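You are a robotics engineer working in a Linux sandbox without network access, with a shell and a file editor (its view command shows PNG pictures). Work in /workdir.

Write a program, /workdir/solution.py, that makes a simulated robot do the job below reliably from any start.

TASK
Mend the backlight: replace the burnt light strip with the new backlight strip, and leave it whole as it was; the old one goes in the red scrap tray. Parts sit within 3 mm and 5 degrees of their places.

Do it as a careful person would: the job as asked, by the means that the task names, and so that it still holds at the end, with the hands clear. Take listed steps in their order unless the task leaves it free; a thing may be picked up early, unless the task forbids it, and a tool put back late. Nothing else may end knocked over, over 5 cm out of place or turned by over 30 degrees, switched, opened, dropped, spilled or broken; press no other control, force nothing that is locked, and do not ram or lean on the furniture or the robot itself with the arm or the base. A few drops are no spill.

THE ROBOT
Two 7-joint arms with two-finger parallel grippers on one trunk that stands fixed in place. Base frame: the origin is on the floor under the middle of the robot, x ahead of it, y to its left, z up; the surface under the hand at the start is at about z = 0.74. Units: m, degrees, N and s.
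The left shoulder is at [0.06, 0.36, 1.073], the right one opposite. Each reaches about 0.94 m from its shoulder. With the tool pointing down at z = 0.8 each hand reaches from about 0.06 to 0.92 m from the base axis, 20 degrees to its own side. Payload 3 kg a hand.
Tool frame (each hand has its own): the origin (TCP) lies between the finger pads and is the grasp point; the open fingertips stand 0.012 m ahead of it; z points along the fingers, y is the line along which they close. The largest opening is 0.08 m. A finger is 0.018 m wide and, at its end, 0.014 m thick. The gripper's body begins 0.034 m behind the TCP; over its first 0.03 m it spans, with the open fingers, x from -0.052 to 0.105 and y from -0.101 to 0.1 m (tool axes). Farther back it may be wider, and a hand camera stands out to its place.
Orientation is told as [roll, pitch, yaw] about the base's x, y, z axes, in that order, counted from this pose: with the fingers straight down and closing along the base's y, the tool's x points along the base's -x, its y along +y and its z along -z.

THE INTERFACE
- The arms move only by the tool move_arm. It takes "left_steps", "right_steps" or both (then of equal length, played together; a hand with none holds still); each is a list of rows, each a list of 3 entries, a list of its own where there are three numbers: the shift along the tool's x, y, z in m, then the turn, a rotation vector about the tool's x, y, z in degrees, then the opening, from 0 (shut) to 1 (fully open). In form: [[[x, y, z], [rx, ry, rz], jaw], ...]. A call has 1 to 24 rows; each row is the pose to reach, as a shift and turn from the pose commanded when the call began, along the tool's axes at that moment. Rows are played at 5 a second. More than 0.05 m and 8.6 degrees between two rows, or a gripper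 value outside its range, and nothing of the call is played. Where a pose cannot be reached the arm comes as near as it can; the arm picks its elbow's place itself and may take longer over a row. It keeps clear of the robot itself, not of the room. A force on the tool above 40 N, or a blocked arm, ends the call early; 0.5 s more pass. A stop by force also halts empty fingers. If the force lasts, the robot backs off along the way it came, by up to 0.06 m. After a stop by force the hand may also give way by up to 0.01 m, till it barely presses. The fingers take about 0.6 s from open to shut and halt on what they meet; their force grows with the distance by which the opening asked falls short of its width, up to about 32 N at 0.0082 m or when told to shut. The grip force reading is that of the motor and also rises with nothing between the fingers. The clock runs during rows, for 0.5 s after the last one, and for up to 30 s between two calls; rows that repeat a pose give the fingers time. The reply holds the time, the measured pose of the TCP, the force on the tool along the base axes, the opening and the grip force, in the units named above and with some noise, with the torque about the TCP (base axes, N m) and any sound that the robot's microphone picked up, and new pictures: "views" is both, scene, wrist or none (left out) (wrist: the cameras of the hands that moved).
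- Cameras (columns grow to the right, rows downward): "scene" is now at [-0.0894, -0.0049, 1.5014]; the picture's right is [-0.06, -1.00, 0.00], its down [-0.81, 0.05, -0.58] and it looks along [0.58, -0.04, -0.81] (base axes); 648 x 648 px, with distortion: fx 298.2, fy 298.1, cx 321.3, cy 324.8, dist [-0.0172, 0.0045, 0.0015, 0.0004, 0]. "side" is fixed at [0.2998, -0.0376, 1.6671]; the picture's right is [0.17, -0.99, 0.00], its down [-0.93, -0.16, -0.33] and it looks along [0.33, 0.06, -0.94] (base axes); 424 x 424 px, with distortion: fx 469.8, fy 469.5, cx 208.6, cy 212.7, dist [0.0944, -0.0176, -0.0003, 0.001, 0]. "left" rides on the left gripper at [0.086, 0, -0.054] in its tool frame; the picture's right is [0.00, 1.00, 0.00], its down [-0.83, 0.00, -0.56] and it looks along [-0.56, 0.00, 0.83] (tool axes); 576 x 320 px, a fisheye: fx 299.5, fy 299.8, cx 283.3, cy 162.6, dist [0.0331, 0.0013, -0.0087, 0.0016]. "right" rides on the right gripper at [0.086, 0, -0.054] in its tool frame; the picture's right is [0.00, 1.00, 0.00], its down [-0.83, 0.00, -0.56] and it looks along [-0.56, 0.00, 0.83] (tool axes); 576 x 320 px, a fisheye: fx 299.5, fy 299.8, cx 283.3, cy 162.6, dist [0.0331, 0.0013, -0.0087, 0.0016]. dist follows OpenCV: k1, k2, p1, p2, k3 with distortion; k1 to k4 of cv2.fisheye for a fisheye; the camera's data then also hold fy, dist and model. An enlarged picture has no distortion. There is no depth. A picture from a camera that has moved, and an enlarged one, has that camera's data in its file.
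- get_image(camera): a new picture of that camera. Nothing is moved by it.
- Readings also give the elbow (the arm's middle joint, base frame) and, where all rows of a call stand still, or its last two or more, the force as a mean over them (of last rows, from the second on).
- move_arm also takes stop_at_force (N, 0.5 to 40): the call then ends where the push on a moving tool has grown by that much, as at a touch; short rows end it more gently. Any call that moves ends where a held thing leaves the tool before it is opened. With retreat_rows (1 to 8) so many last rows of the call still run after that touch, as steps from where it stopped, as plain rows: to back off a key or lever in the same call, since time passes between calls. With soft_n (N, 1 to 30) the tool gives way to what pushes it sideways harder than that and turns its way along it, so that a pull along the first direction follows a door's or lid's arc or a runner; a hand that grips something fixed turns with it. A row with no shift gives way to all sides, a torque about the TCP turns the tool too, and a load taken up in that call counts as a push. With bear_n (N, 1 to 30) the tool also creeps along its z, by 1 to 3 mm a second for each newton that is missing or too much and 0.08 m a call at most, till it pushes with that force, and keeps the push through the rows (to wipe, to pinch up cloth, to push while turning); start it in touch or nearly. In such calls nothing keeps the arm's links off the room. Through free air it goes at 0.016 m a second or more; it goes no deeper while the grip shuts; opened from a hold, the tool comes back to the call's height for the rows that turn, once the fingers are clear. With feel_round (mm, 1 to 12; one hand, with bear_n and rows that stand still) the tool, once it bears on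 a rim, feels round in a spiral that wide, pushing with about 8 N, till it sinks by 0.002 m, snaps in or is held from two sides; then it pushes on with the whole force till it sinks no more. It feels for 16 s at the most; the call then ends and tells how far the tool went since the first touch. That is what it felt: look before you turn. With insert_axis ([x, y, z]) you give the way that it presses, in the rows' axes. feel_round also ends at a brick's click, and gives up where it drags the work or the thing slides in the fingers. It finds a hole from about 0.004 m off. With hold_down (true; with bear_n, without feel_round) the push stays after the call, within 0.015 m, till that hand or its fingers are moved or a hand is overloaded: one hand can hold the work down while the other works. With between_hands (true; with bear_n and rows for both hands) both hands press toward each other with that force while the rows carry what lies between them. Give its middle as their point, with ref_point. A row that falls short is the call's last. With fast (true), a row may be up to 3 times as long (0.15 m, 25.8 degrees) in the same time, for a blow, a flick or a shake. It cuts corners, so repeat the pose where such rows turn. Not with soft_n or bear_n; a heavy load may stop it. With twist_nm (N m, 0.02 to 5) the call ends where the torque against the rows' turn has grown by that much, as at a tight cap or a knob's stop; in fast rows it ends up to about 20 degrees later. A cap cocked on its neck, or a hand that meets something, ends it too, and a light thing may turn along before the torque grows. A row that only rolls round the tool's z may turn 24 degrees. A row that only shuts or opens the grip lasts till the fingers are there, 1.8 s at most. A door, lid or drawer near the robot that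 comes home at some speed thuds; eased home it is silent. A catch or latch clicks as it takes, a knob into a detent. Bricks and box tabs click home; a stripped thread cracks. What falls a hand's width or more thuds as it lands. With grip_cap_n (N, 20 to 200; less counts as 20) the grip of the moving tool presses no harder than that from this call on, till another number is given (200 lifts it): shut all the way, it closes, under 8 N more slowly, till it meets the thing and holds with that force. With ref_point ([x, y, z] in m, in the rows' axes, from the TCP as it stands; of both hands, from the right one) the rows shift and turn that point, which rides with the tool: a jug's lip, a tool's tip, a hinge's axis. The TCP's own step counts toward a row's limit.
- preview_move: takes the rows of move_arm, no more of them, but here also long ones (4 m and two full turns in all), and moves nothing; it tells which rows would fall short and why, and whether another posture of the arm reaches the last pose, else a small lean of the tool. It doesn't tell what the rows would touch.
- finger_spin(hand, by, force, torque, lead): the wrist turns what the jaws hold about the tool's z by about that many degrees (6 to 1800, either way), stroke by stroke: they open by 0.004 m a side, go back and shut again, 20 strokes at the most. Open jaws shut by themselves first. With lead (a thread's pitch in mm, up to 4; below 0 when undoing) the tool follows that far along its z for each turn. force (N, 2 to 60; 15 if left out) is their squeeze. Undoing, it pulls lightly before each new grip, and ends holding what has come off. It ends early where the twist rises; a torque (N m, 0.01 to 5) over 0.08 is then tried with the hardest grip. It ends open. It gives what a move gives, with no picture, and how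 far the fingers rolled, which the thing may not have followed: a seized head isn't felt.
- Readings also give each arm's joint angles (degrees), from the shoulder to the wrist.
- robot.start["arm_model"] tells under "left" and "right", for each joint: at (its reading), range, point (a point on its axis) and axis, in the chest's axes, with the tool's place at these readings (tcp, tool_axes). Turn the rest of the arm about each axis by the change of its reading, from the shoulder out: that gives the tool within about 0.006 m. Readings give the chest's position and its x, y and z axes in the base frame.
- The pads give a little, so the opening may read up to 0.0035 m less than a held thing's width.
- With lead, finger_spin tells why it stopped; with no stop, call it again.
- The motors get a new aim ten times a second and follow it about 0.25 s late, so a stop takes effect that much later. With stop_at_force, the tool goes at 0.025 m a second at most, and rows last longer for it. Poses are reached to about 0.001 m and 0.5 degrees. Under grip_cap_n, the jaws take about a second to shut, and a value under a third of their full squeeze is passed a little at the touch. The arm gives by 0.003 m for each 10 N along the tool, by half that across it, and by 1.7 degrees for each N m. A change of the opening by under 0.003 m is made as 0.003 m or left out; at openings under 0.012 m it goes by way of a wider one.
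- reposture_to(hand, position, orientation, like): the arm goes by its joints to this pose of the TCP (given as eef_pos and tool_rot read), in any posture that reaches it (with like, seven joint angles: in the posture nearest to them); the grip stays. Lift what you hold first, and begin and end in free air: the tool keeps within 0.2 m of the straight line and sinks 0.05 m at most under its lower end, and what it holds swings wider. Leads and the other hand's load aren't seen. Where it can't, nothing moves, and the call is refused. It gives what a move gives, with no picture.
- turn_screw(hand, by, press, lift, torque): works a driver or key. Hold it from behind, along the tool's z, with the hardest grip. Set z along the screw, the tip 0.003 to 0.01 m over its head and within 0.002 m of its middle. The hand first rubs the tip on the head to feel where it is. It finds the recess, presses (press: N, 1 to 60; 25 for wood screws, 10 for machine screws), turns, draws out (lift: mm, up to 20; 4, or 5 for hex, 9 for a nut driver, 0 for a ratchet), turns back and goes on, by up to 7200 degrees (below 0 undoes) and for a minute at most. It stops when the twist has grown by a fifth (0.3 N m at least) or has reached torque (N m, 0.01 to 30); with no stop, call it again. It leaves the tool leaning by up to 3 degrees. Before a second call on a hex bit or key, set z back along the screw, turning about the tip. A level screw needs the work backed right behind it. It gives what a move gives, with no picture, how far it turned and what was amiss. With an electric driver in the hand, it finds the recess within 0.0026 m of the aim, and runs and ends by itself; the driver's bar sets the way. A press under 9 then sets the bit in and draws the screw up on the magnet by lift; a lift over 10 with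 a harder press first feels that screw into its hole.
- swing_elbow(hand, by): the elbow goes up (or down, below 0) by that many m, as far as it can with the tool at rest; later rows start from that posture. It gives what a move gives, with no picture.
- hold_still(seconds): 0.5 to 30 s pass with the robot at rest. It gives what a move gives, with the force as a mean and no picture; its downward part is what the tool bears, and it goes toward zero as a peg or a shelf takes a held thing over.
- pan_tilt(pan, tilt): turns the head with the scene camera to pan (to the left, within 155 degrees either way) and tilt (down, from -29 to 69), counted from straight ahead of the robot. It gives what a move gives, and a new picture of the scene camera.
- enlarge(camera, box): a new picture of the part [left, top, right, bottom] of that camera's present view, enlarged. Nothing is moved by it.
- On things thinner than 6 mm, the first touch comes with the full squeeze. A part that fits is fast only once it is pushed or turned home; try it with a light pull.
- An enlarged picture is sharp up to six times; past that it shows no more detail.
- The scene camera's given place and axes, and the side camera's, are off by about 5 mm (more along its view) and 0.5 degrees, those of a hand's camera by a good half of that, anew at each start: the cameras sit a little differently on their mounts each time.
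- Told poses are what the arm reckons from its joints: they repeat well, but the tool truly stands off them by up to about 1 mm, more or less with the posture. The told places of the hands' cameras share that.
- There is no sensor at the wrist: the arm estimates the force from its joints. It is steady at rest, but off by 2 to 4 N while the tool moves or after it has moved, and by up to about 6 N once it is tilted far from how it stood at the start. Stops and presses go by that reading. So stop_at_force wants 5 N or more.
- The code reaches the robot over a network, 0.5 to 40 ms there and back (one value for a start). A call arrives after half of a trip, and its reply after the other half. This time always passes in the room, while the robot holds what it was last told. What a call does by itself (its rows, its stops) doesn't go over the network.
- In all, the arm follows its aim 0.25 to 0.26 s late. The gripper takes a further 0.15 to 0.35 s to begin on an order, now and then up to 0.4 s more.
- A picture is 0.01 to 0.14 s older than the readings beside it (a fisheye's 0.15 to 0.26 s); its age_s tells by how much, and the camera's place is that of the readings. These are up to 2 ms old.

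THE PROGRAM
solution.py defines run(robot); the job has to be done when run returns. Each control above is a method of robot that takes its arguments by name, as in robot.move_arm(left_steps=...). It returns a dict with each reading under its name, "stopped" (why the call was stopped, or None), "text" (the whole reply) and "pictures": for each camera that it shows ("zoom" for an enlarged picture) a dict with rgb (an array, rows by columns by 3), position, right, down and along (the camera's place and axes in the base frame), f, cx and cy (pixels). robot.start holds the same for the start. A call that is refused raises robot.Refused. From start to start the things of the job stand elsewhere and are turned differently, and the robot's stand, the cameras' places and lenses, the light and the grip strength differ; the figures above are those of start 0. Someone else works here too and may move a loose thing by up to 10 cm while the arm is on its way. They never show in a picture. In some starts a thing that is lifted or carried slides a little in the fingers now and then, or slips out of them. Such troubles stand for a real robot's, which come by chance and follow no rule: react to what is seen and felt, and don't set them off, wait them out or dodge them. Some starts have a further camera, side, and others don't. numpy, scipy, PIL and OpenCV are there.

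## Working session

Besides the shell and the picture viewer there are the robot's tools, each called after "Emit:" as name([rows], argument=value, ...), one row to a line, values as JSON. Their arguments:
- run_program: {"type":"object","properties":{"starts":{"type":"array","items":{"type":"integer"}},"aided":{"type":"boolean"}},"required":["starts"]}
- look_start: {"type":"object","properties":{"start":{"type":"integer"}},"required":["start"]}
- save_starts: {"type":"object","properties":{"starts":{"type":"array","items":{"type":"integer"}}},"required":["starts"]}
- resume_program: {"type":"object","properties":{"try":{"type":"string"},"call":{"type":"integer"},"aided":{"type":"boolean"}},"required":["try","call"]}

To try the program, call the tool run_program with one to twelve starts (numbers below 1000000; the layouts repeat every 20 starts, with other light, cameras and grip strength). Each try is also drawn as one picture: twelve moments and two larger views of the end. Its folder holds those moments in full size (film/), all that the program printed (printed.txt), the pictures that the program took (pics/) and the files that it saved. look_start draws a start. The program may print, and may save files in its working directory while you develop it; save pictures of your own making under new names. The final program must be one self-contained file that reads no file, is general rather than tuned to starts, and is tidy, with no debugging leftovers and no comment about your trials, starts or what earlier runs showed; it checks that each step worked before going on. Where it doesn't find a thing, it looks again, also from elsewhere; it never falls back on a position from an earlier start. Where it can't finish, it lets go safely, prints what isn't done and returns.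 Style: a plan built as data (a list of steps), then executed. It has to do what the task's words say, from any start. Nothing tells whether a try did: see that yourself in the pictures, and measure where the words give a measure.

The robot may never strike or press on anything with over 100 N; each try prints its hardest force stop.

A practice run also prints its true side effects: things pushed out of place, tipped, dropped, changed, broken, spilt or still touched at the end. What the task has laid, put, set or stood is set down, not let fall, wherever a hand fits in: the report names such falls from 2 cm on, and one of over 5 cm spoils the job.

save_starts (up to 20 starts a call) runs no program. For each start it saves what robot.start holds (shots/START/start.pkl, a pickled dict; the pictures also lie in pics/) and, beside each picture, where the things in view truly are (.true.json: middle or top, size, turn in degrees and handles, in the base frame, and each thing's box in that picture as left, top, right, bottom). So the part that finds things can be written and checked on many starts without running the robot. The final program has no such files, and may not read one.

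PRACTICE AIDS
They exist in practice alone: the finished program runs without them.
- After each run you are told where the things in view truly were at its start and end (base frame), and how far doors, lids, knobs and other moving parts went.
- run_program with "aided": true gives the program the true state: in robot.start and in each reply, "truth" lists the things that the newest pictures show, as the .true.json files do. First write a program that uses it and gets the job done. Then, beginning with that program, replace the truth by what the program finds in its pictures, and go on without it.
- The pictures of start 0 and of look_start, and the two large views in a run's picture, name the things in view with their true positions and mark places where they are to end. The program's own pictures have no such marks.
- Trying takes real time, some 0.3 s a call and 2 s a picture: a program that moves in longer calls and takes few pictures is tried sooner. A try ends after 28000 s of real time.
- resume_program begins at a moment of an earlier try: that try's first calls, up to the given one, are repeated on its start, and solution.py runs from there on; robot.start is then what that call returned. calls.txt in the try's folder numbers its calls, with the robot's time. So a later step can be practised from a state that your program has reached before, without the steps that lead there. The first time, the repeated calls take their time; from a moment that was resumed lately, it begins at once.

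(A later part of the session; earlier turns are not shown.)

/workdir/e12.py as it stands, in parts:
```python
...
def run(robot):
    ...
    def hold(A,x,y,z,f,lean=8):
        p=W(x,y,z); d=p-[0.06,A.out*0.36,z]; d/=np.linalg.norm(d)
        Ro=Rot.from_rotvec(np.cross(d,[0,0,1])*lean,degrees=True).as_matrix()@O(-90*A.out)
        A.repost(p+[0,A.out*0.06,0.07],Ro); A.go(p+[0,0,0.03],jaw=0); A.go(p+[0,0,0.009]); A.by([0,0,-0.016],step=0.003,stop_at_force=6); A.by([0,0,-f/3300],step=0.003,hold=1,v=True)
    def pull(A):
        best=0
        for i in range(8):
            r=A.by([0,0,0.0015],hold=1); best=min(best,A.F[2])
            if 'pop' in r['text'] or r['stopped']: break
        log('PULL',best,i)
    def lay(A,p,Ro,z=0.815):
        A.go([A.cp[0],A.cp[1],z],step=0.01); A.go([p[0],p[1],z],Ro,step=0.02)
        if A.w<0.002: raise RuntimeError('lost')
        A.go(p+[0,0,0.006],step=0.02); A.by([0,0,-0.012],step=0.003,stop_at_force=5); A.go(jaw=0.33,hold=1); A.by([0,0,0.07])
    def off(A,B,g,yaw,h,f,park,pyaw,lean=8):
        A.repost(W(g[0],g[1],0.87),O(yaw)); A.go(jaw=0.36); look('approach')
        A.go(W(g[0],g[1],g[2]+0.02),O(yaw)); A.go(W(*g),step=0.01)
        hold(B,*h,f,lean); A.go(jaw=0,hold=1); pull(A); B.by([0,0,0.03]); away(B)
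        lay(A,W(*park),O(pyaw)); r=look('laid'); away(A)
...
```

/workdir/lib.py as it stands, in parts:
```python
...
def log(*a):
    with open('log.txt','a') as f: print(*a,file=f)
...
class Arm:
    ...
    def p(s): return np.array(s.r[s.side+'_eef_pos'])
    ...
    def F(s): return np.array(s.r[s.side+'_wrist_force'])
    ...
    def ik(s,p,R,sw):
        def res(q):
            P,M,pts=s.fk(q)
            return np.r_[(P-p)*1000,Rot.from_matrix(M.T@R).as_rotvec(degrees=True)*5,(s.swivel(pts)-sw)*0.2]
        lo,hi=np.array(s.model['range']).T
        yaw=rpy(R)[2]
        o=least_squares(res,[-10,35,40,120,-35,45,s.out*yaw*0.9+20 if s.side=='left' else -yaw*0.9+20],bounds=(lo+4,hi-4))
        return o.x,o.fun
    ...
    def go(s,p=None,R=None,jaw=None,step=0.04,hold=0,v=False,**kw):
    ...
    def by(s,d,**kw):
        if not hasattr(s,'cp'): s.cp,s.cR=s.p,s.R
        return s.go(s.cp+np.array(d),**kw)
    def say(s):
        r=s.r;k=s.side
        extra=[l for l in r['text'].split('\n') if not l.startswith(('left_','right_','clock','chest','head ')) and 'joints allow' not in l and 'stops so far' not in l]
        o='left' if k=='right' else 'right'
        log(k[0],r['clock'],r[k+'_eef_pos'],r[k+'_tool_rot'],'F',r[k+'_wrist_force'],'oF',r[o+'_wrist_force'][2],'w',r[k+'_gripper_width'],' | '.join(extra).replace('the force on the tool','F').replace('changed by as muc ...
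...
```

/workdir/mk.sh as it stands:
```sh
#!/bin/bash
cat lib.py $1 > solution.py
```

```bash
cd /workdir; cat > lg.sh <<'E'
for D in $(ls -d runs/* | tail -$1); do echo "=== $D"; grep -v 'touch$' $D/log.txt | grep -E "^##|PULL|ROW|seat|parked|FAIL|stopped|reach|heard: [^ps]|snap|^    [a-z]" | sed 's/  */ /g' | cut -c1-190; done
E
bash lg.sh 2
```

```text
=== runs/015_start14
## start pan [ 0.647 -0.19 0.768 -90. ]
## start new back [0.617 0.035 0.763 0. ]
## start tray [ 0.617 0.145 0.759 -90. ]
## start2 leaflet [ 0.92 -0.138 0.873 -92. ]
PULL -15.1 7
r 40.1 [0.5279, -0.5698, 0.7935] [-0.3, 0.3, 90.3] F [-2.5, -0.5, 3.3] oF 0.2 w 0.012 stopped in row 3 (right hand): F passed its limit at 40 N (the readings are from after the stop)
## laid pan [ 0.398 -0.57 0.76 0. ]
r 44.4 [0.5272, -0.5705, 0.8778] [-0.3, 0.2, 90.3] F [-0.5, -1.0, 0.6] oF -1.1 w 0.026 heard: thud
r 47.6 [0.6981, -0.5999, 0.8998] [0.0, 0.2, 179.9] F [-0.1, -0.6, 0.9] oF -0.5 w 0.026 heard: thud, thud, thud
FAIL Refused('it found no way there; nothing moved')
 new backlight strip [0.617, 0.035, 0.763] 0.0 0 [0.758, 0.768]
 framed diffuser [-0.045, -0.926, 0.009] -117.0 180 [0.002, 0.016]
 long rim bar [0.037, -0.967, 0.006] -117.0 180 [0.0, 0.012]
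 long rim bar [-0.127, -0.885, 0.006] -117.0 180 [0.0, 0.012]
 short rim bar [0.023, -0.791, 0.006] -117.0 180 [0.0, 0.012]
 short rim bar [-0.113, -1.061, 0.006] -117.0 180 [0.0, 0.012]
=== runs/015_start2
## start pan [ 4.97e-01 -4.00e-02 7.68e-01 -9.00e+01]
## start new back [0.467 0.185 0.763 0. ]
## start tray [ 0.467 0.295 0.759 -90. ]
## start leaflet [ 0.756 -0.128 0.873 -88. ]
PULL -14.1 7
r 50.5 [0.377, -0.4212, 0.7918] [-0.1, 0.1, 84.7] F [3.1, 5.8, -3.1] oF 1.3 w 0.0297 stopped in row 3 (right hand): F passed its limit at 40 N (the readings are from after the stop)
## laid pan [ 0.286 -0.311 0.799 -45. ]
r 58.2 [0.4009, -0.4883, 0.8333] [0.0, -0.7, 103.8] F [0.5, 0.0, -1.8] oF 0.9 w 0.0262 stopped (right hand): the held thing left the tool
## approach pan [ 0.318 -0.347 0.768 -45. ]
l 65.9 [0.2119, -0.2406, 0.8007] [-0.2, -0.1, 45.0] F [0.1, 1.6, 2.6] oF -1.0 w 0.029 left hand out of reach, approached as far as the arm can: row 3 (row 3: the arm would meet the robot's b
FAIL Refused('it found no way there; nothing moved')
 new backlight strip [0.467, 0.185, 0.763] 0.0 0 [0.758, 0.768]
 framed diffuser [0.318, -0.346, 0.782] -45.0 0 [0.775, 0.789]
 long rim bar [0.253, -0.411, 0.786] -45.0 0 [0.78, 0.792]
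 long rim bar [0.383, -0.283, 0.786] -45.0 0 [0.78, 0.792]
 short rim bar [0.212, -0.239, 0.786] -45.0 0 [0.78, 0.792]
 short rim bar [0.425, -0.454, 0.786] -45.0 0 [0.78, 0.792]
 backlight pan [0.318, -0.347, 0.768] -45.0 0 [0.748, 0.789]
```

```bash
cd /workdir
for D in runs/015_start14 runs/015_start2; do grep -B8 -A2 PULL $D/log.txt | head -12 | sed 's/  */ /g' | cut -c1-170; echo; done
```

```text
 like [-77. 43. 69. 119. -51. 55. -70.] [-0. -0. 0. -0. 0. -0. -0.] got [-76.3 41.5 67.3 119. -48.7 54.2 -71.7] sw 38
## start2 leaflet [ 0.92 -0.138 0.873 -92. ]
r 10.6 [0.6475, -0.3412, 0.8696] [-0.1, 0.2, 0.1] F [0.7, -0.3, -0.3] oF 0.4 w 0.08 
 like [-57. 46. 63. 116. -53. 54. 35.] [ 0. -0. -0. -0. -0. -0. -0.] got [-54.8 43.6 60.4 115.7 -49.9 51.8 33.4] sw 37
l 16.1 [0.6467, -0.1105, 0.859] [5.7, -5.2, -90.5] F [-0.6, 1.4, 0.1] oF -0.8 w 0.08 
 like [ 4. 60. 48. 80. -50. 54. -28.] [-0. 0. 0. 0. -0. -0. 0.] got [ 4.3 60.1 48.7 79.2 -50.5 54.8 -27.7] sw 41
l 21.0 [0.648, -0.1694, 0.7909] [5.9, -5.2, -90.4] F [-1.1, 0.4, 0.8] oF -1.7 w 0.0 stopped in row 6 (left hand): F touch
l 22.3 [0.6483, -0.1695, 0.7898] [5.9, -5.2, -90.4] F [-4.4, 3.1, 10.8] oF -1.7 w 0.0 
PULL -15.1 7
l 34.6 [0.6175, 0.1099, 0.9001] [0.0, -0.2, -90.0] F [1.3, -0.4, 1.4] oF -6.0 w 0.0 
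 like [-33. 46. 64. 110. -50. 57. -35.] [-0. 0. 0. 0. 0. 0. -0.] got [-31.9 44.3 62.7 110.6 -48. 56.3 -36.2] sw 38

r 8.9 [0.4668, -0.3401, 0.9002] [0.1, 0.0, 90.2] F [0.6, 0.1, 1.6] oF 0.7 w 0.0801 
 like [ 83. -40. -86. 150. -57. 50. -48.] [ 0. -0. -0. -0. 0. -0. -0.] got [ 82.5 -37.7 -85.6 150.4 -54.6 48.4 -49. ] sw 38
r 14.5 [0.4968, -0.1914, 0.8699] [-0.1, -0.1, 0.2] F [-0.6, 0.6, -0.2] oF 0.7 w 0.0801 
 like [-60. 41. 77. 139. -59. 49. 61.] [-0. -0. 0. 0. -0. -0. -0.] got [-59. 38.1 76.3 139.3 -56.3 46.2 59.6] sw 37
l 22.8 [0.4975, 0.0398, 0.8595] [5.9, -5.4, -90.2] F [-0.1, 1.2, 1.2] oF 0.6 w 0.0801 
 like [-33. 44. 67. 129. -66. 42. -11.] [-0. 0. -0. -0. -0. 0. 0.] got [-31.8 41.9 65.4 129.4 -63. 39.8 -12.4] sw 37
l 26.6 [0.4971, -0.0197, 0.791] [6.1, -5.2, -90.3] F [0.0, 0.4, 3.7] oF 0.2 w 0.0 stopped in row 5 (left hand): F touch
l 27.9 [0.4973, -0.0197, 0.7903] [6.1, -5.1, -90.3] F [-2.6, 4.4, 18.9] oF -0.1 w 0.0 
PULL -14.1 7
l 43.5 [0.467, 0.2596, 0.8996] [0.0, -0.1, -90.1] F [0.9, 0.6, 2.4] oF -3.6 w 0.0 
 like [ 97. -40. -88. 148. -56. 50. -37.] [-0. -0. 0. 0. 0. -0. -0.] got [ 96.4 -37.1 -87.8 148.4 -54. 48.1 -38.3] sw 37
```

```bash
cd /workdir
python3 - <<'E'
s=open('lib.py').read()
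s=s.replace("lo,hi=np.array(s.model['range']).T","lo,hi=np.array(s.model['range']).T; lo[1]=0")
open('lib.py','w').write(s)
s=open('e12.py').read()
s=s.replace("A.go(p+[0,0,0.009]); A.by([0,0,-0.016],step=0.003,stop_at_force=6); A.by([0,0,-f/3300],step=0.003,hold=1,v=True)",
"""A.go(p+[0,0,0.009],hold=2); f0=A.F[2]; A.by([0,0,-0.016],step=0.003,stop_at_force=6)
        for i in range(6):
            if A.F[2]-f0>f-2: break
            A.by([0,0,-(f-A.F[2]+f0)/3300],step=0.003,hold=2)
        A.say()""")
a=s.index("    def pull(A)"); b=s.index("    def lay(")
s=s[:a]+"""    def pull(A,B):
        best=0; f0=A.F[2]; z0=A.p[2]; h=0; rise=0
        for i in range(14):
            r=A.by([0,0,0.0012],hold=2)
            if 'pop' in r['text'] or r['stopped']: break
            best=min(best,A.F[2]-f0); h=B.F[2]; rise=A.p[2]-z0
        log('PULL',round(best,1),'n',i,'hold',h,'rise',round(rise*1000,1))
        if 'pop' not in r['text']: raise RuntimeError('no pop')
"""+s[b:]
s=s.replace("A.go(jaw=0,hold=1); pull(A);","A.go(jaw=0,hold=2); pull(A,B);").replace(",24,(",",27,(")
open('e12.py','w').write(s)
E
./mk.sh e12.py
```

```text
(no output)
```

Emit:
run_program(starts=[14,2], aided=true)

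```text
start 14: the program ran to its end; ended at 78 s after 65 calls; force stops 1, the hardest at 40 N; side effects: backlight diffuser is still touched; backlight rim2 is still touched; picture: runs/016_start14/film.png
truly, at the start (base frame, m): new backlight strip middle [0.617, 0.035, 0.763], turned 0.0 degrees; framed diffuser middle [0.647, -0.19, 0.782], turned -90.0 degrees; long rim bar middle [0.556, -0.19, 0.786], turned -90.0 degrees; long rim bar middle [0.738, -0.19, 0.786], turned -90.0 degrees; short rim bar middle [0.647, -0.039, 0.786], turned -90.0 degrees; short rim bar middle [0.647, -0.341, 0.786], turned -90.0 degrees; backlight scrap top [0.617, 0.145, 0.752], turned -90.0 degrees; red scrap tray middle [0.617, 0.145, 0.759], turned -90.0 degrees; repair board middle [0.617, -0.22, 0.749], turned -90.0 degrees; backlight pan middle [0.647, -0.19, 0.768], turned -90.0 degrees; yellow cloth middle [0.82, 0.384, 0.76], its own corners [[0.727, 0.453, 0.741], [0.762, 0.352, 0.741], [0.883, 0.289, 0.741], [0.813, 0.47, 0.758]], 22% lying open
truly, at the end (base frame, m): new backlight strip middle [0.617, 0.035, 0.763], turned 0.0 degrees; framed diffuser middle [0.648, -0.19, 0.788], turned -90.0 degrees; long rim bar middle [0.557, -0.191, 0.791], turned -90.0 degrees; long rim bar middle [0.739, -0.19, 0.791], turned -90.0 degrees; short rim bar middle [0.648, -0.039, 0.797], turned -90.0 degrees; short rim bar middle [0.521, -0.568, 0.754], turned 0.0 degrees; backlight scrap top [0.617, 0.145, 0.752], turned -90.0 degrees; backlight pan middle [0.648, -0.19, 0.774], turned -90.0 degrees; repair board middle [0.617, -0.22, 0.749], turned -90.0 degrees; red scrap tray middle [0.617, 0.145, 0.759], turned -90.0 degrees; leaflet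 middle [0.92, -0.138, 0.873], turned -92.0 degrees

start 2: the program ran to its end; ended at 365 s after 281 calls; force stops 2, the hardest at 40 N; side effects: none; picture: runs/016_start2/film.png
truly, at the start (base frame, m): new backlight strip middle [0.467, 0.185, 0.763], turned 0.0 degrees; framed diffuser middle [0.497, -0.04, 0.782], turned -90.0 degrees; long rim bar middle [0.406, -0.04, 0.786], turned -90.0 degrees; long rim bar middle [0.588, -0.04, 0.786], turned -90.0 degrees; short rim bar middle [0.497, 0.111, 0.786], turned -90.0 degrees; short rim bar middle [0.497, -0.191, 0.786], turned -90.0 degrees; backlight scrap top [0.467, 0.295, 0.752], turned -90.0 degrees; leaflet middle [0.756, -0.128, 0.873], turned -88.0 degrees; red scrap tray middle [0.467, 0.295, 0.759], turned -90.0 degrees; backlight pan middle [0.497, -0.04, 0.768], turned -90.0 degrees; repair board middle [0.467, -0.07, 0.749], turned -90.0 degrees; yellow cloth middle [0.67, 0.534, 0.76], its own corners [[0.577, 0.603, 0.741], [0.612, 0.502, 0.741], [0.733, 0.439, 0.741], [0.663, 0.62, 0.758]], 22% lying open
truly, at the end (base frame, m): new backlight strip middle [0.5, -0.04, 0.762], turned -90.0 degrees; framed diffuser middle [0.5, -0.04, 0.783], turned -90.0 degrees; long rim bar middle [0.32, -0.06, 0.754], turned -90.0 degrees; long rim bar middle [0.362, -0.19, 0.754], turned -90.0 degrees; short rim bar middle [0.363, 0.06, 0.754], turned -180.0 degrees; short rim bar middle [0.372, -0.419, 0.754], turned 0.0 degrees; burnt light strip middle [0.467, 0.295, 0.757], turned 0.0 degrees; backlight scrap top [0.467, 0.296, 0.752], turned -90.0 degrees; red scrap tray middle [0.467, 0.296, 0.759], turned -90.0 degrees; repair board middle [0.467, -0.07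, 0.749], turned -90.0 degrees; white lead plug middle [0.596, -0.593, 0.752], turned 0.0 degrees; backlight pan middle [0.5, -0.04, 0.768], turned -90.0 degrees; leaflet middle [0.756, -0.128, 0.873], turned -88.0 degrees; grey lead plug middle [0.583, -0.653, 0.752], turned -2.0 degrees; white lead middle [0.69, -0.593, 0.751]; yellow cloth middle [0.67, 0.534, 0.76], its own corners [[0.577, 0.603, 0.741], [0.612, 0.502, 0.741], [0.733, 0.439, 0.741], [0.663, 0.62, 0.758]], 22% lying open
```

```bash
cd /workdir; sed -i 's/|snap|/|/' lg.sh; bash lg.sh 2 | grep -v "## start"
```

```text
=== runs/016_start14
PULL -11.3 n 4 hold 26.8 rise 0.0
l 62.4 [0.6478, -0.0392, 0.7945] [-0.1, -0.1, 0.1] F [2.0, 0.0, 0.1] oF 3.9 w 0.0116 stopped in row 1 (right hand): F passed its limit at 40 N (the readings are from after the stop)
PULL -13.9 n 13 hold 14.5 rise 11.5
FAIL RuntimeError('no pop')
## fail pan [ 0.648 -0.19 0.774 -90. ]
 new backlight strip [0.617, 0.035, 0.763] 0.0 0 [0.758, 0.768]
 framed diffuser [0.648, -0.19, 0.788] -90.0 2 [0.775, 0.8]
 long rim bar [0.557, -0.191, 0.791] -90.0 2 [0.78, 0.802]
 long rim bar [0.739, -0.19, 0.791] -90.0 2 [0.78, 0.802]
 short rim bar [0.648, -0.039, 0.797] -90.0 2 [0.791, 0.803]
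 short rim bar [0.521, -0.568, 0.754] 0.0 0 [0.748, 0.76]
 backlight pan [0.648, -0.19, 0.774] -90.0 2 [0.748, 0.8]
=== runs/016_start2
PULL -11.7 n 4 hold 27.2 rise 0.1
PULL -9.4 n 3 hold 26.5 rise 0.0
PULL -14.8 n 4 hold 28.3 rise 0.1
r 155.6 [0.5899, -0.0889, 0.8046] [-0.1, 0.0, 90.3] F [0.6, 0.2, 1.5] oF 2.7 w 0.0115 heard: pop | stopped in row 2 (left hand): F passed its limit at 40 N (the readings are from after the s
PULL -19.2 n 12 hold 32.3 rise 8.5
ROW 0.0
PULL -8.3 n 3 hold 10.9 rise 1.6
PULL -6.7 n 4 hold 19.6 rise 3.4
r 259.6 [0.4112, -0.2612, 0.7632] [0.0, 0.1, 90.3] F [1.1, -0.1, 2.6] oF 1.8 w 0.0119 stopped in row 4 (right hand): F passed its limit at 40 N (the readings are from after the stop)
 seat strip -0.1
## back new back [ 5.00e-01 -4.10e-02 7.62e-01 -9.00e+01]
 parked pin None None
 seat pin 5.2
 parked pin None None
 seat pin 3.3
 parked diff [ 90. 1. 755.] 0
 seat diff 1.5
FAIL Refused('it found no way there; nothing moved')
 new backlight strip [0.5, -0.04, 0.762] -90.0 0 [0.757, 0.767]
 framed diffuser [0.5, -0.04, 0.783] -90.0 1 [0.775, 0.792]
 long rim bar [0.32, -0.06, 0.754] -90.0 0 [0.748, 0.76]
 long rim bar [0.362, -0.19, 0.754] -90.0 0 [0.748, 0.76]
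 short rim bar [0.363, 0.06, 0.754] -180.0 0 [0.748, 0.76]
 short rim bar [0.372, -0.419, 0.754] 0.0 0 [0.748, 0.76]
 burnt light strip [0.467, 0.295, 0.757] 0.0 0 [0.752, 0.762]
 backlight pan [0.5, -0.04, 0.768] -90.0 0 [0.748, 0.789]
```

```bash
cd /workdir
grep -B7 -A2 "62.4 " runs/016_start14/log.txt | sed 's/  */ /g' | cut -c1-150; echo; grep -v like runs/016_start2/log.txt | tail -38 | head -28| sed 's/  */ /g' | cut -c1-150; grep like runs/016_start2/log.txt | tail -3
```

```text
 like [-77. 43. 69. 119. -51. 56. -70.] [ 0. -0. 0. -0. -0. -0. -0.] got [-77.8 44.8 69.8 118.4 -52.3 56.7 -69.4] sw 42
l 49.2 [0.6478, -0.0392, 0.8696] [-0.1, 0.0, 0.1] F [0.3, -0.3, 0.2] oF 1.0 w 0.0 
 like [ -3. 56. 51. 84. -47. 62. 58.] [-0. 0. 0. -0. -0. 0. -0.] got [ -1.3 54.1 47.6 84.9 -43.3 60.5 56.4] sw 37
r 53.9 [0.6486, -0.27, 0.8587] [-7.9, -1.8, 89.9] F [-0.7, -0.6, 0.7] oF 0.1 w 0.0268 
 like [-52. 47. 62. 119. -62. 44. -43.] [ 0. -0. -0. 0. -0. -0. -0.] got [-50.8 45.9 60.7 118.9 -60.9 43.1 -42.8] sw 39
r 57.5 [0.6473, -0.2093, 0.7914] [-7.7, -1.9, 90.3] F [-0.4, -1.0, 1.7] oF -0.1 w 0.0 stopped in row 5 (right hand): F touch
r 61.4 [0.6477, -0.2092, 0.7894] [-7.7, -1.6, 90.3] F [-6.7, -5.2, 25.7] oF -0.1 w 0.0 
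l 62.4 [0.6478, -0.0392, 0.7945] [-0.1, -0.1, 0.1] F [2.0, 0.0, 0.1] oF 3.9 w 0.0116 stopped in row 1 (right hand): F passed its limit at 40 N (the re
PULL -13.9 n 13 hold 14.5 rise 11.5
FAIL RuntimeError('no pop')

l 240.1 [0.4989, 0.0635, 0.7764] [-0.1, 0.0, -90.0] F [0.0, 1.0, 3.4] oF 0.7 w 0.0 stopped in row 6 (left hand): F touch
l 242.3 [0.4991, 0.0635, 0.7762] [0.0, 0.0, -90.0] F [-2.2, 2.8, 12.8] oF 0.6 w 0.0 
r 249.3 [0.4996, -0.066, 0.7793] [0.0, 0.2, 90.2] F [1.8, 0.7, 0.5] oF 13.2 w 0.0119 heard: pop
PULL -6.7 n 4 hold 19.6 rise 3.4
l 253.2 [0.4687, 0.2605, 0.9003] [0.2, 0.0, -90.1] F [-1.9, 0.8, 0.8] oF 2.1 w 0.0 
r 259.6 [0.4112, -0.2612, 0.7632] [0.0, 0.1, 90.3] F [1.1, -0.1, 2.6] oF 1.8 w 0.0119 stopped in row 4 (right hand): F passed its limit at 40 N (the r
r 263.8 [0.4703, -0.3412, 0.9] [0.0, -0.2, 89.9] F [0.4, 0.8, 1.5] oF 0.4 w 0.0259 
l 266.4 [0.5002, -0.0152, 0.8605] [0.0, 0.1, -90.0] F [-0.5, 1.2, 1.6] oF 0.7 w 0.0 
l 278.7 [0.4408, 0.2949, 0.7644] [-0.1, 0.0, -0.1] F [-0.3, 1.7, 1.6] oF 0.5 w 0.0157 stopped in row 5 (left hand): F touch
l 292.9 [0.4998, -0.0145, 0.7659] [-0.1, -0.2, -89.7] F [-0.6, 0.9, 4.8] oF 0.1 w 0.0157 stopped in row 9 (left hand): F touch
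 seat strip -0.1
l 297.8 [0.4698, 0.2587, 0.9004] [0.1, 0.0, -90.1] F [0.1, -0.2, 1.3] oF 0.1 w 0.0287 
l 299.5 [0.3221, 0.1287, 0.8597] [0.1, 0.1, -90.1] F [0.4, 1.4, -0.1] oF 1.4 w 0.0287 
## back new back [ 5.00e-01 -4.10e-02 7.62e-01 -9.00e+01]
 parked pin None None
l 311.8 [0.4995, 0.0367, 0.7777] [0.1, 0.0, -90.1] F [0.3, 0.9, 2.7] oF 1.7 w 0.0123 stopped in row 8 (left hand): F touch
 seat pin 5.2
l 322.3 [0.4694, 0.2592, 0.9002] [0.2, 0.0, -90.1] F [0.8, -0.5, -0.2] oF 0.2 w 0.0262 
r 323.5 [0.4097, -0.2609, 0.8594] [-0.1, 0.1, 89.9] F [2.1, 1.0, 0.7] oF 0.7 w 0.0259 
 parked pin None None
r 335.4 [0.4998, -0.0666, 0.7758] [0.0, 0.0, 89.9] F [1.7, -0.2, -0.3] oF 1.1 w 0.0123 stopped in row 9 (right hand): F touch
 seat pin 3.3
r 338.1 [0.5, -0.0665, 0.7735] [0.0, 0.0, 89.9] F [0.2, -1.1, 5.3] oF 1.3 w 0.0123 heard: snap
r 345.0 [0.47, -0.3406, 0.9006] [-0.2, 0.0, 90.1] F [0.2, 1.1, 0.7] oF 0.7 w 0.0262 
r 346.0 [0.445, -0.3762, 0.8598] [-0.2, 0.0, 90.0] F [1.0, 0.5, 0.2] oF 2.5 w 0.0262 
 parked diff [ 90. 1. 755.] 0
r 359.0 [0.4105, -0.0408, 0.7921] [0.0, -0.3, 90.0] F [1.0, -1.9, -0.2] oF 1.7 w 0.0035 stopped in row 11 (right hand): F touch
 seat diff 1.5
     like [-97.  40.  94. 150. -57.  50. -48.] [-0. -0.  0.  0.  0.  0. -0.] got [-96.7  39.7  93.7 149.8 -56.5  49.7 -47.8] sw 40
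     like [-99.  40.  86. 153. -65.  45. -48.] [-0.  0.  0. -0.  0. -0. -0.] got [-99.4  38.6  86.3 153.7 -63.7  43.9 -48.7] sw 38
     like [-97.  40.  94. 150. -57.  50. -48.] [-0. -0.  0.  0.  0.  0. -0.] got [-96.9  39.6  93.6 149.8 -56.4  49.5 -48.1] sw 40
```

```bash
cd /workdir; ls; cat lib.py
```

```text
e1.py
e10.py
e11.py
e12.py
e2.py
e3.py
e4.py
e5.py
e6.py
e7.py
e8.py
e9.py
lg.sh
lib.py
lst.py
mk.sh
pics
runs
sheet.py
shots
solution.py
start0
v
import numpy as np, cv2
from PIL import Image
from scipy.spatial.transform import Rotation as Rot
from scipy.optimize import least_squares
R0=np.diag([-1.,1.,-1.])
def log(*a):
    with open('log.txt','a') as f: print(*a,file=f)
def ori(roll=0,pitch=0,yaw=0): return Rot.from_euler('xyz',[roll,pitch,yaw],degrees=True).as_matrix()@R0
def rpy(R): return [float(a) for a in Rot.from_matrix(R@R0).as_euler('xyz',degrees=True)]
class Arm:
    def __init__(s,robot,side,shared):
        s.robot,s.side,s.sh=robot,side,shared; shared.setdefault('r',robot.start); s.jaw=min(1,s.r[side+'_gripper_width']/0.08)
        s.model=robot.start.get('arm_model',MODEL)[side]; s.out=1 if side=='left' else -1
    @property
    def r(s): return s.sh['r']
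    @property
    def p(s): return np.array(s.r[s.side+'_eef_pos'])
    @property
    def R(s): return ori(*s.r[s.side+'_tool_rot'])
    @property
    def F(s): return np.array(s.r[s.side+'_wrist_force'])
    @property
    def q(s): return np.array(s.r[s.side+'_joint angles'])
    @property
    def w(s): return s.r[s.side+'_gripper_width']
    def fk(s,q):
        m=s.model; M=np.eye(3); t=np.array(s.r['chest position']); pts=[]
        for a,p,d in zip(m['axis'],m['point'],np.array(q)-m['at']):
            pts.append(M@p+t); T=Rot.from_rotvec(np.array(a)*d,degrees=True).as_matrix()
            t=t+M@(p-T@p); M=M@T
        return M@m['tcp']+t, M@np.array(m['tool_axes']).T, pts
    def swivel(s,pts):
        u=pts[5]-pts[1]; u/=np.linalg.norm(u); e=pts[3]-pts[1]
        side=np.cross([0,0,1],u); side/=np.linalg.norm(side)
        return np.degrees(np.arctan2(s.out*e@side,e@np.cross(u,side)))
    def ik(s,p,R,sw):
        def res(q):
            P,M,pts=s.fk(q)
            return np.r_[(P-p)*1000,Rot.from_matrix(M.T@R).as_rotvec(degrees=True)*5,(s.swivel(pts)-sw)*0.2]
        lo,hi=np.array(s.model['range']).T; lo[1]=0
        yaw=rpy(R)[2]
        o=least_squares(res,[-10,35,40,120,-35,45,s.out*yaw*0.9+20 if s.side=='left' else -yaw*0.9+20],bounds=(lo+4,hi-4))
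        return o.x,o.fun
    def repost(s,p,R,sw=40):
        q,f=s.ik(np.array(p),R,sw)
        s.sh['r']=s.robot.reposture_to(hand=s.side,position=[float(a) for a in p],orientation=rpy(R),like=[float(a) for a in q])
        s.cp,s.cR=s.p,s.R; s.say(); log('     like',np.round(q),np.round(f,1),'got',s.q,'sw',round(s.swivel(s.fk(s.q)[2])))
    def go(s,p=None,R=None,jaw=None,step=0.04,hold=0,v=False,**kw):
        if not hasattr(s,'cp') or np.linalg.norm(s.cp-s.p)>0.02: s.cp,s.cR=s.p,s.R
        p=s.cp if p is None else np.array(p,float); R=s.cR if R is None else R
        if jaw is not None: s.jaw=jaw
        while True:
            d=s.cR.T@(p-s.cp); w=Rot.from_matrix(s.cR.T@R).as_rotvec(degrees=True)
            n=max(1,int(np.ceil(max(np.linalg.norm(d)/step,np.linalg.norm(w)/8)))); m=min(n,24-hold)
            rows=[[list(d*i/n),list(w*i/n),s.jaw] for i in range(1,m+1)]
            if m==n: rows+=[rows[-1]]*hold
            s.sh['r']=s.robot.move_arm(**{s.side+'_steps':rows},**kw)
            if s.r['stopped'] and "row's line" in s.r['stopped']:
                u=(p-s.cp)/np.linalg.norm(p-s.cp); s.cp=s.cp+u*(u@(s.p-s.cp)); break
            if s.r['stopped'] or 'out of reach' in s.r['text']: s.cp,s.cR=s.p,s.R; break
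            s.cp=s.cp+s.cR@d*m/n; s.cR=s.cR@Rot.from_rotvec(w*m/n,degrees=True).as_matrix()
            if m==n: break
        if v or s.r['stopped'] or 'out of reach' in s.r['text'] or 'heard' in s.r['text']: s.say()
        return s.r
    def by(s,d,**kw):
        if not hasattr(s,'cp'): s.cp,s.cR=s.p,s.R
        return s.go(s.cp+np.array(d),**kw)
    def say(s):
        r=s.r;k=s.side
        extra=[l for l in r['text'].split('\n') if not l.startswith(('left_','right_','clock','chest','head ')) and 'joints allow' not in l and 'stops so far' not in l]
        o='left' if k=='right' else 'right'
        log(k[0],r['clock'],r[k+'_eef_pos'],r[k+'_tool_rot'],'F',r[k+'_wrist_force'],'oF',r[o+'_wrist_force'][2],'w',r[k+'_gripper_width'],' | '.join(extra).replace('the force on the tool','F').replace('changed by as much as was asked','touch').split('; the commanded')[0][:200])
def arms(robot):
    sh={}; return Arm(robot,'left',sh),Arm(robot,'right',sh)
def sv(r,c,n): Image.fromarray(r['pictures'][c]['rgb']).save(n+'.png')
def zoom(robot,cam,box,n):
    r=robot.enlarge(camera=cam,box=box); sv(r,'zoom',n); return r
def shot(robot,cam,n):
    r=robot.get_image(camera=cam); sv(r,cam,n); return r
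def truth(r,name): return [t for t in r.get('truth',[]) if name in t['name']]
def ptruth(r,*only,skip=('cloth','board','leaflet','scrap','lead')):
    for t in r.get('truth',[]):
        if not any(k in t['name'] for k in skip) and (not only or any(k in t['name'] for k in only)): log('   ',t['name'],t.get('centre'),t.get('yaw'),t.get('tilt'),t.get('foot_top_z'))
MODEL= {'left': {'at': [3.45, -17.38, 5.11, 141.72, 1.83, 55.57, 7.35], 'range': [[-164.0, 164.0], [-99.0, 99.0], [-164.0, 164.0], [6.0, 174.0], [-164.0, 164.0], [-33.0, 179.0], [-209.0, 119.0]], 'point': [[0.06, 0.36, 0.0], [0.06, 0.36, 0.0], [-0.0342, 0.3657, 0.3016], [0.0436, 0.3536, 0.3261], [0.4038, 0.3049, 0.1772], [0.4038, 0.3049, 0.1772], [0.4912, 0.2938, 0.0703]], 'axis': [[0.0, 0.0, -1.0], [0.0602, 0.9982, 0.0], [0.2981, -0.018, -0.9544], [0.1448, 0.9891, 0.0266], [-0.8185, 0.1046, 0.5649], [0.127, 0.9919, 0.0002], [-0.0007, -0.0001, 1.0]], 'slides': [False, False, False, False, False, False, False], 'tcp': [0.4912, 0.2938, -0.0297], 'tool_axes': [[-1.0, -0.001, -0.0007], [-0.001, 1.0, 0.0001], [0.0007, 0.0001, -1.0]]}, 'right': {'at': [8.27, 8.54, 4.73, 108.33, -0.78, 63.13, 13.22], 'range': [[-164.0, 164.0], [-99.0, 99.0], [-164.0, 164.0], [6.0, 174.0], [-164.0, 164.0], [-33.0, 179.0], [-209.0, 119.0]], 'point': [[0.06, -0.36, 0.0], [0.06, -0.36, 0.0], [0.1064, -0.3533, 0.3125], [0.1859, -0.3348, 0.3003], [0.5559, -0.2486, 0.2006], [0.5559, -0.2486, 0.2006], [0.6416, -0.2283, 0.0936]], 'axis': [[0.0, 0.0, 1.0], [-0.1438, 0.9896, 0.0], [0.1469, 0.0213, 0.9889], [-0.224, 0.9745, 0.0122], [0.8684, 0.2052, -0.4514], [-0.23, 0.9732, 0.0001], [0.0005, 0.0002, -1.0]], 'slides': [False, False, False, False, False, False, False], 'tcp': [0.6416, -0.2283, -0.0064], 'tool_axes': [[-1.0, -0.0014, -0.0005], [-0.0014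, 1.0, 0.0002], [0.0005, 0.0002, -1.0]]}}
```

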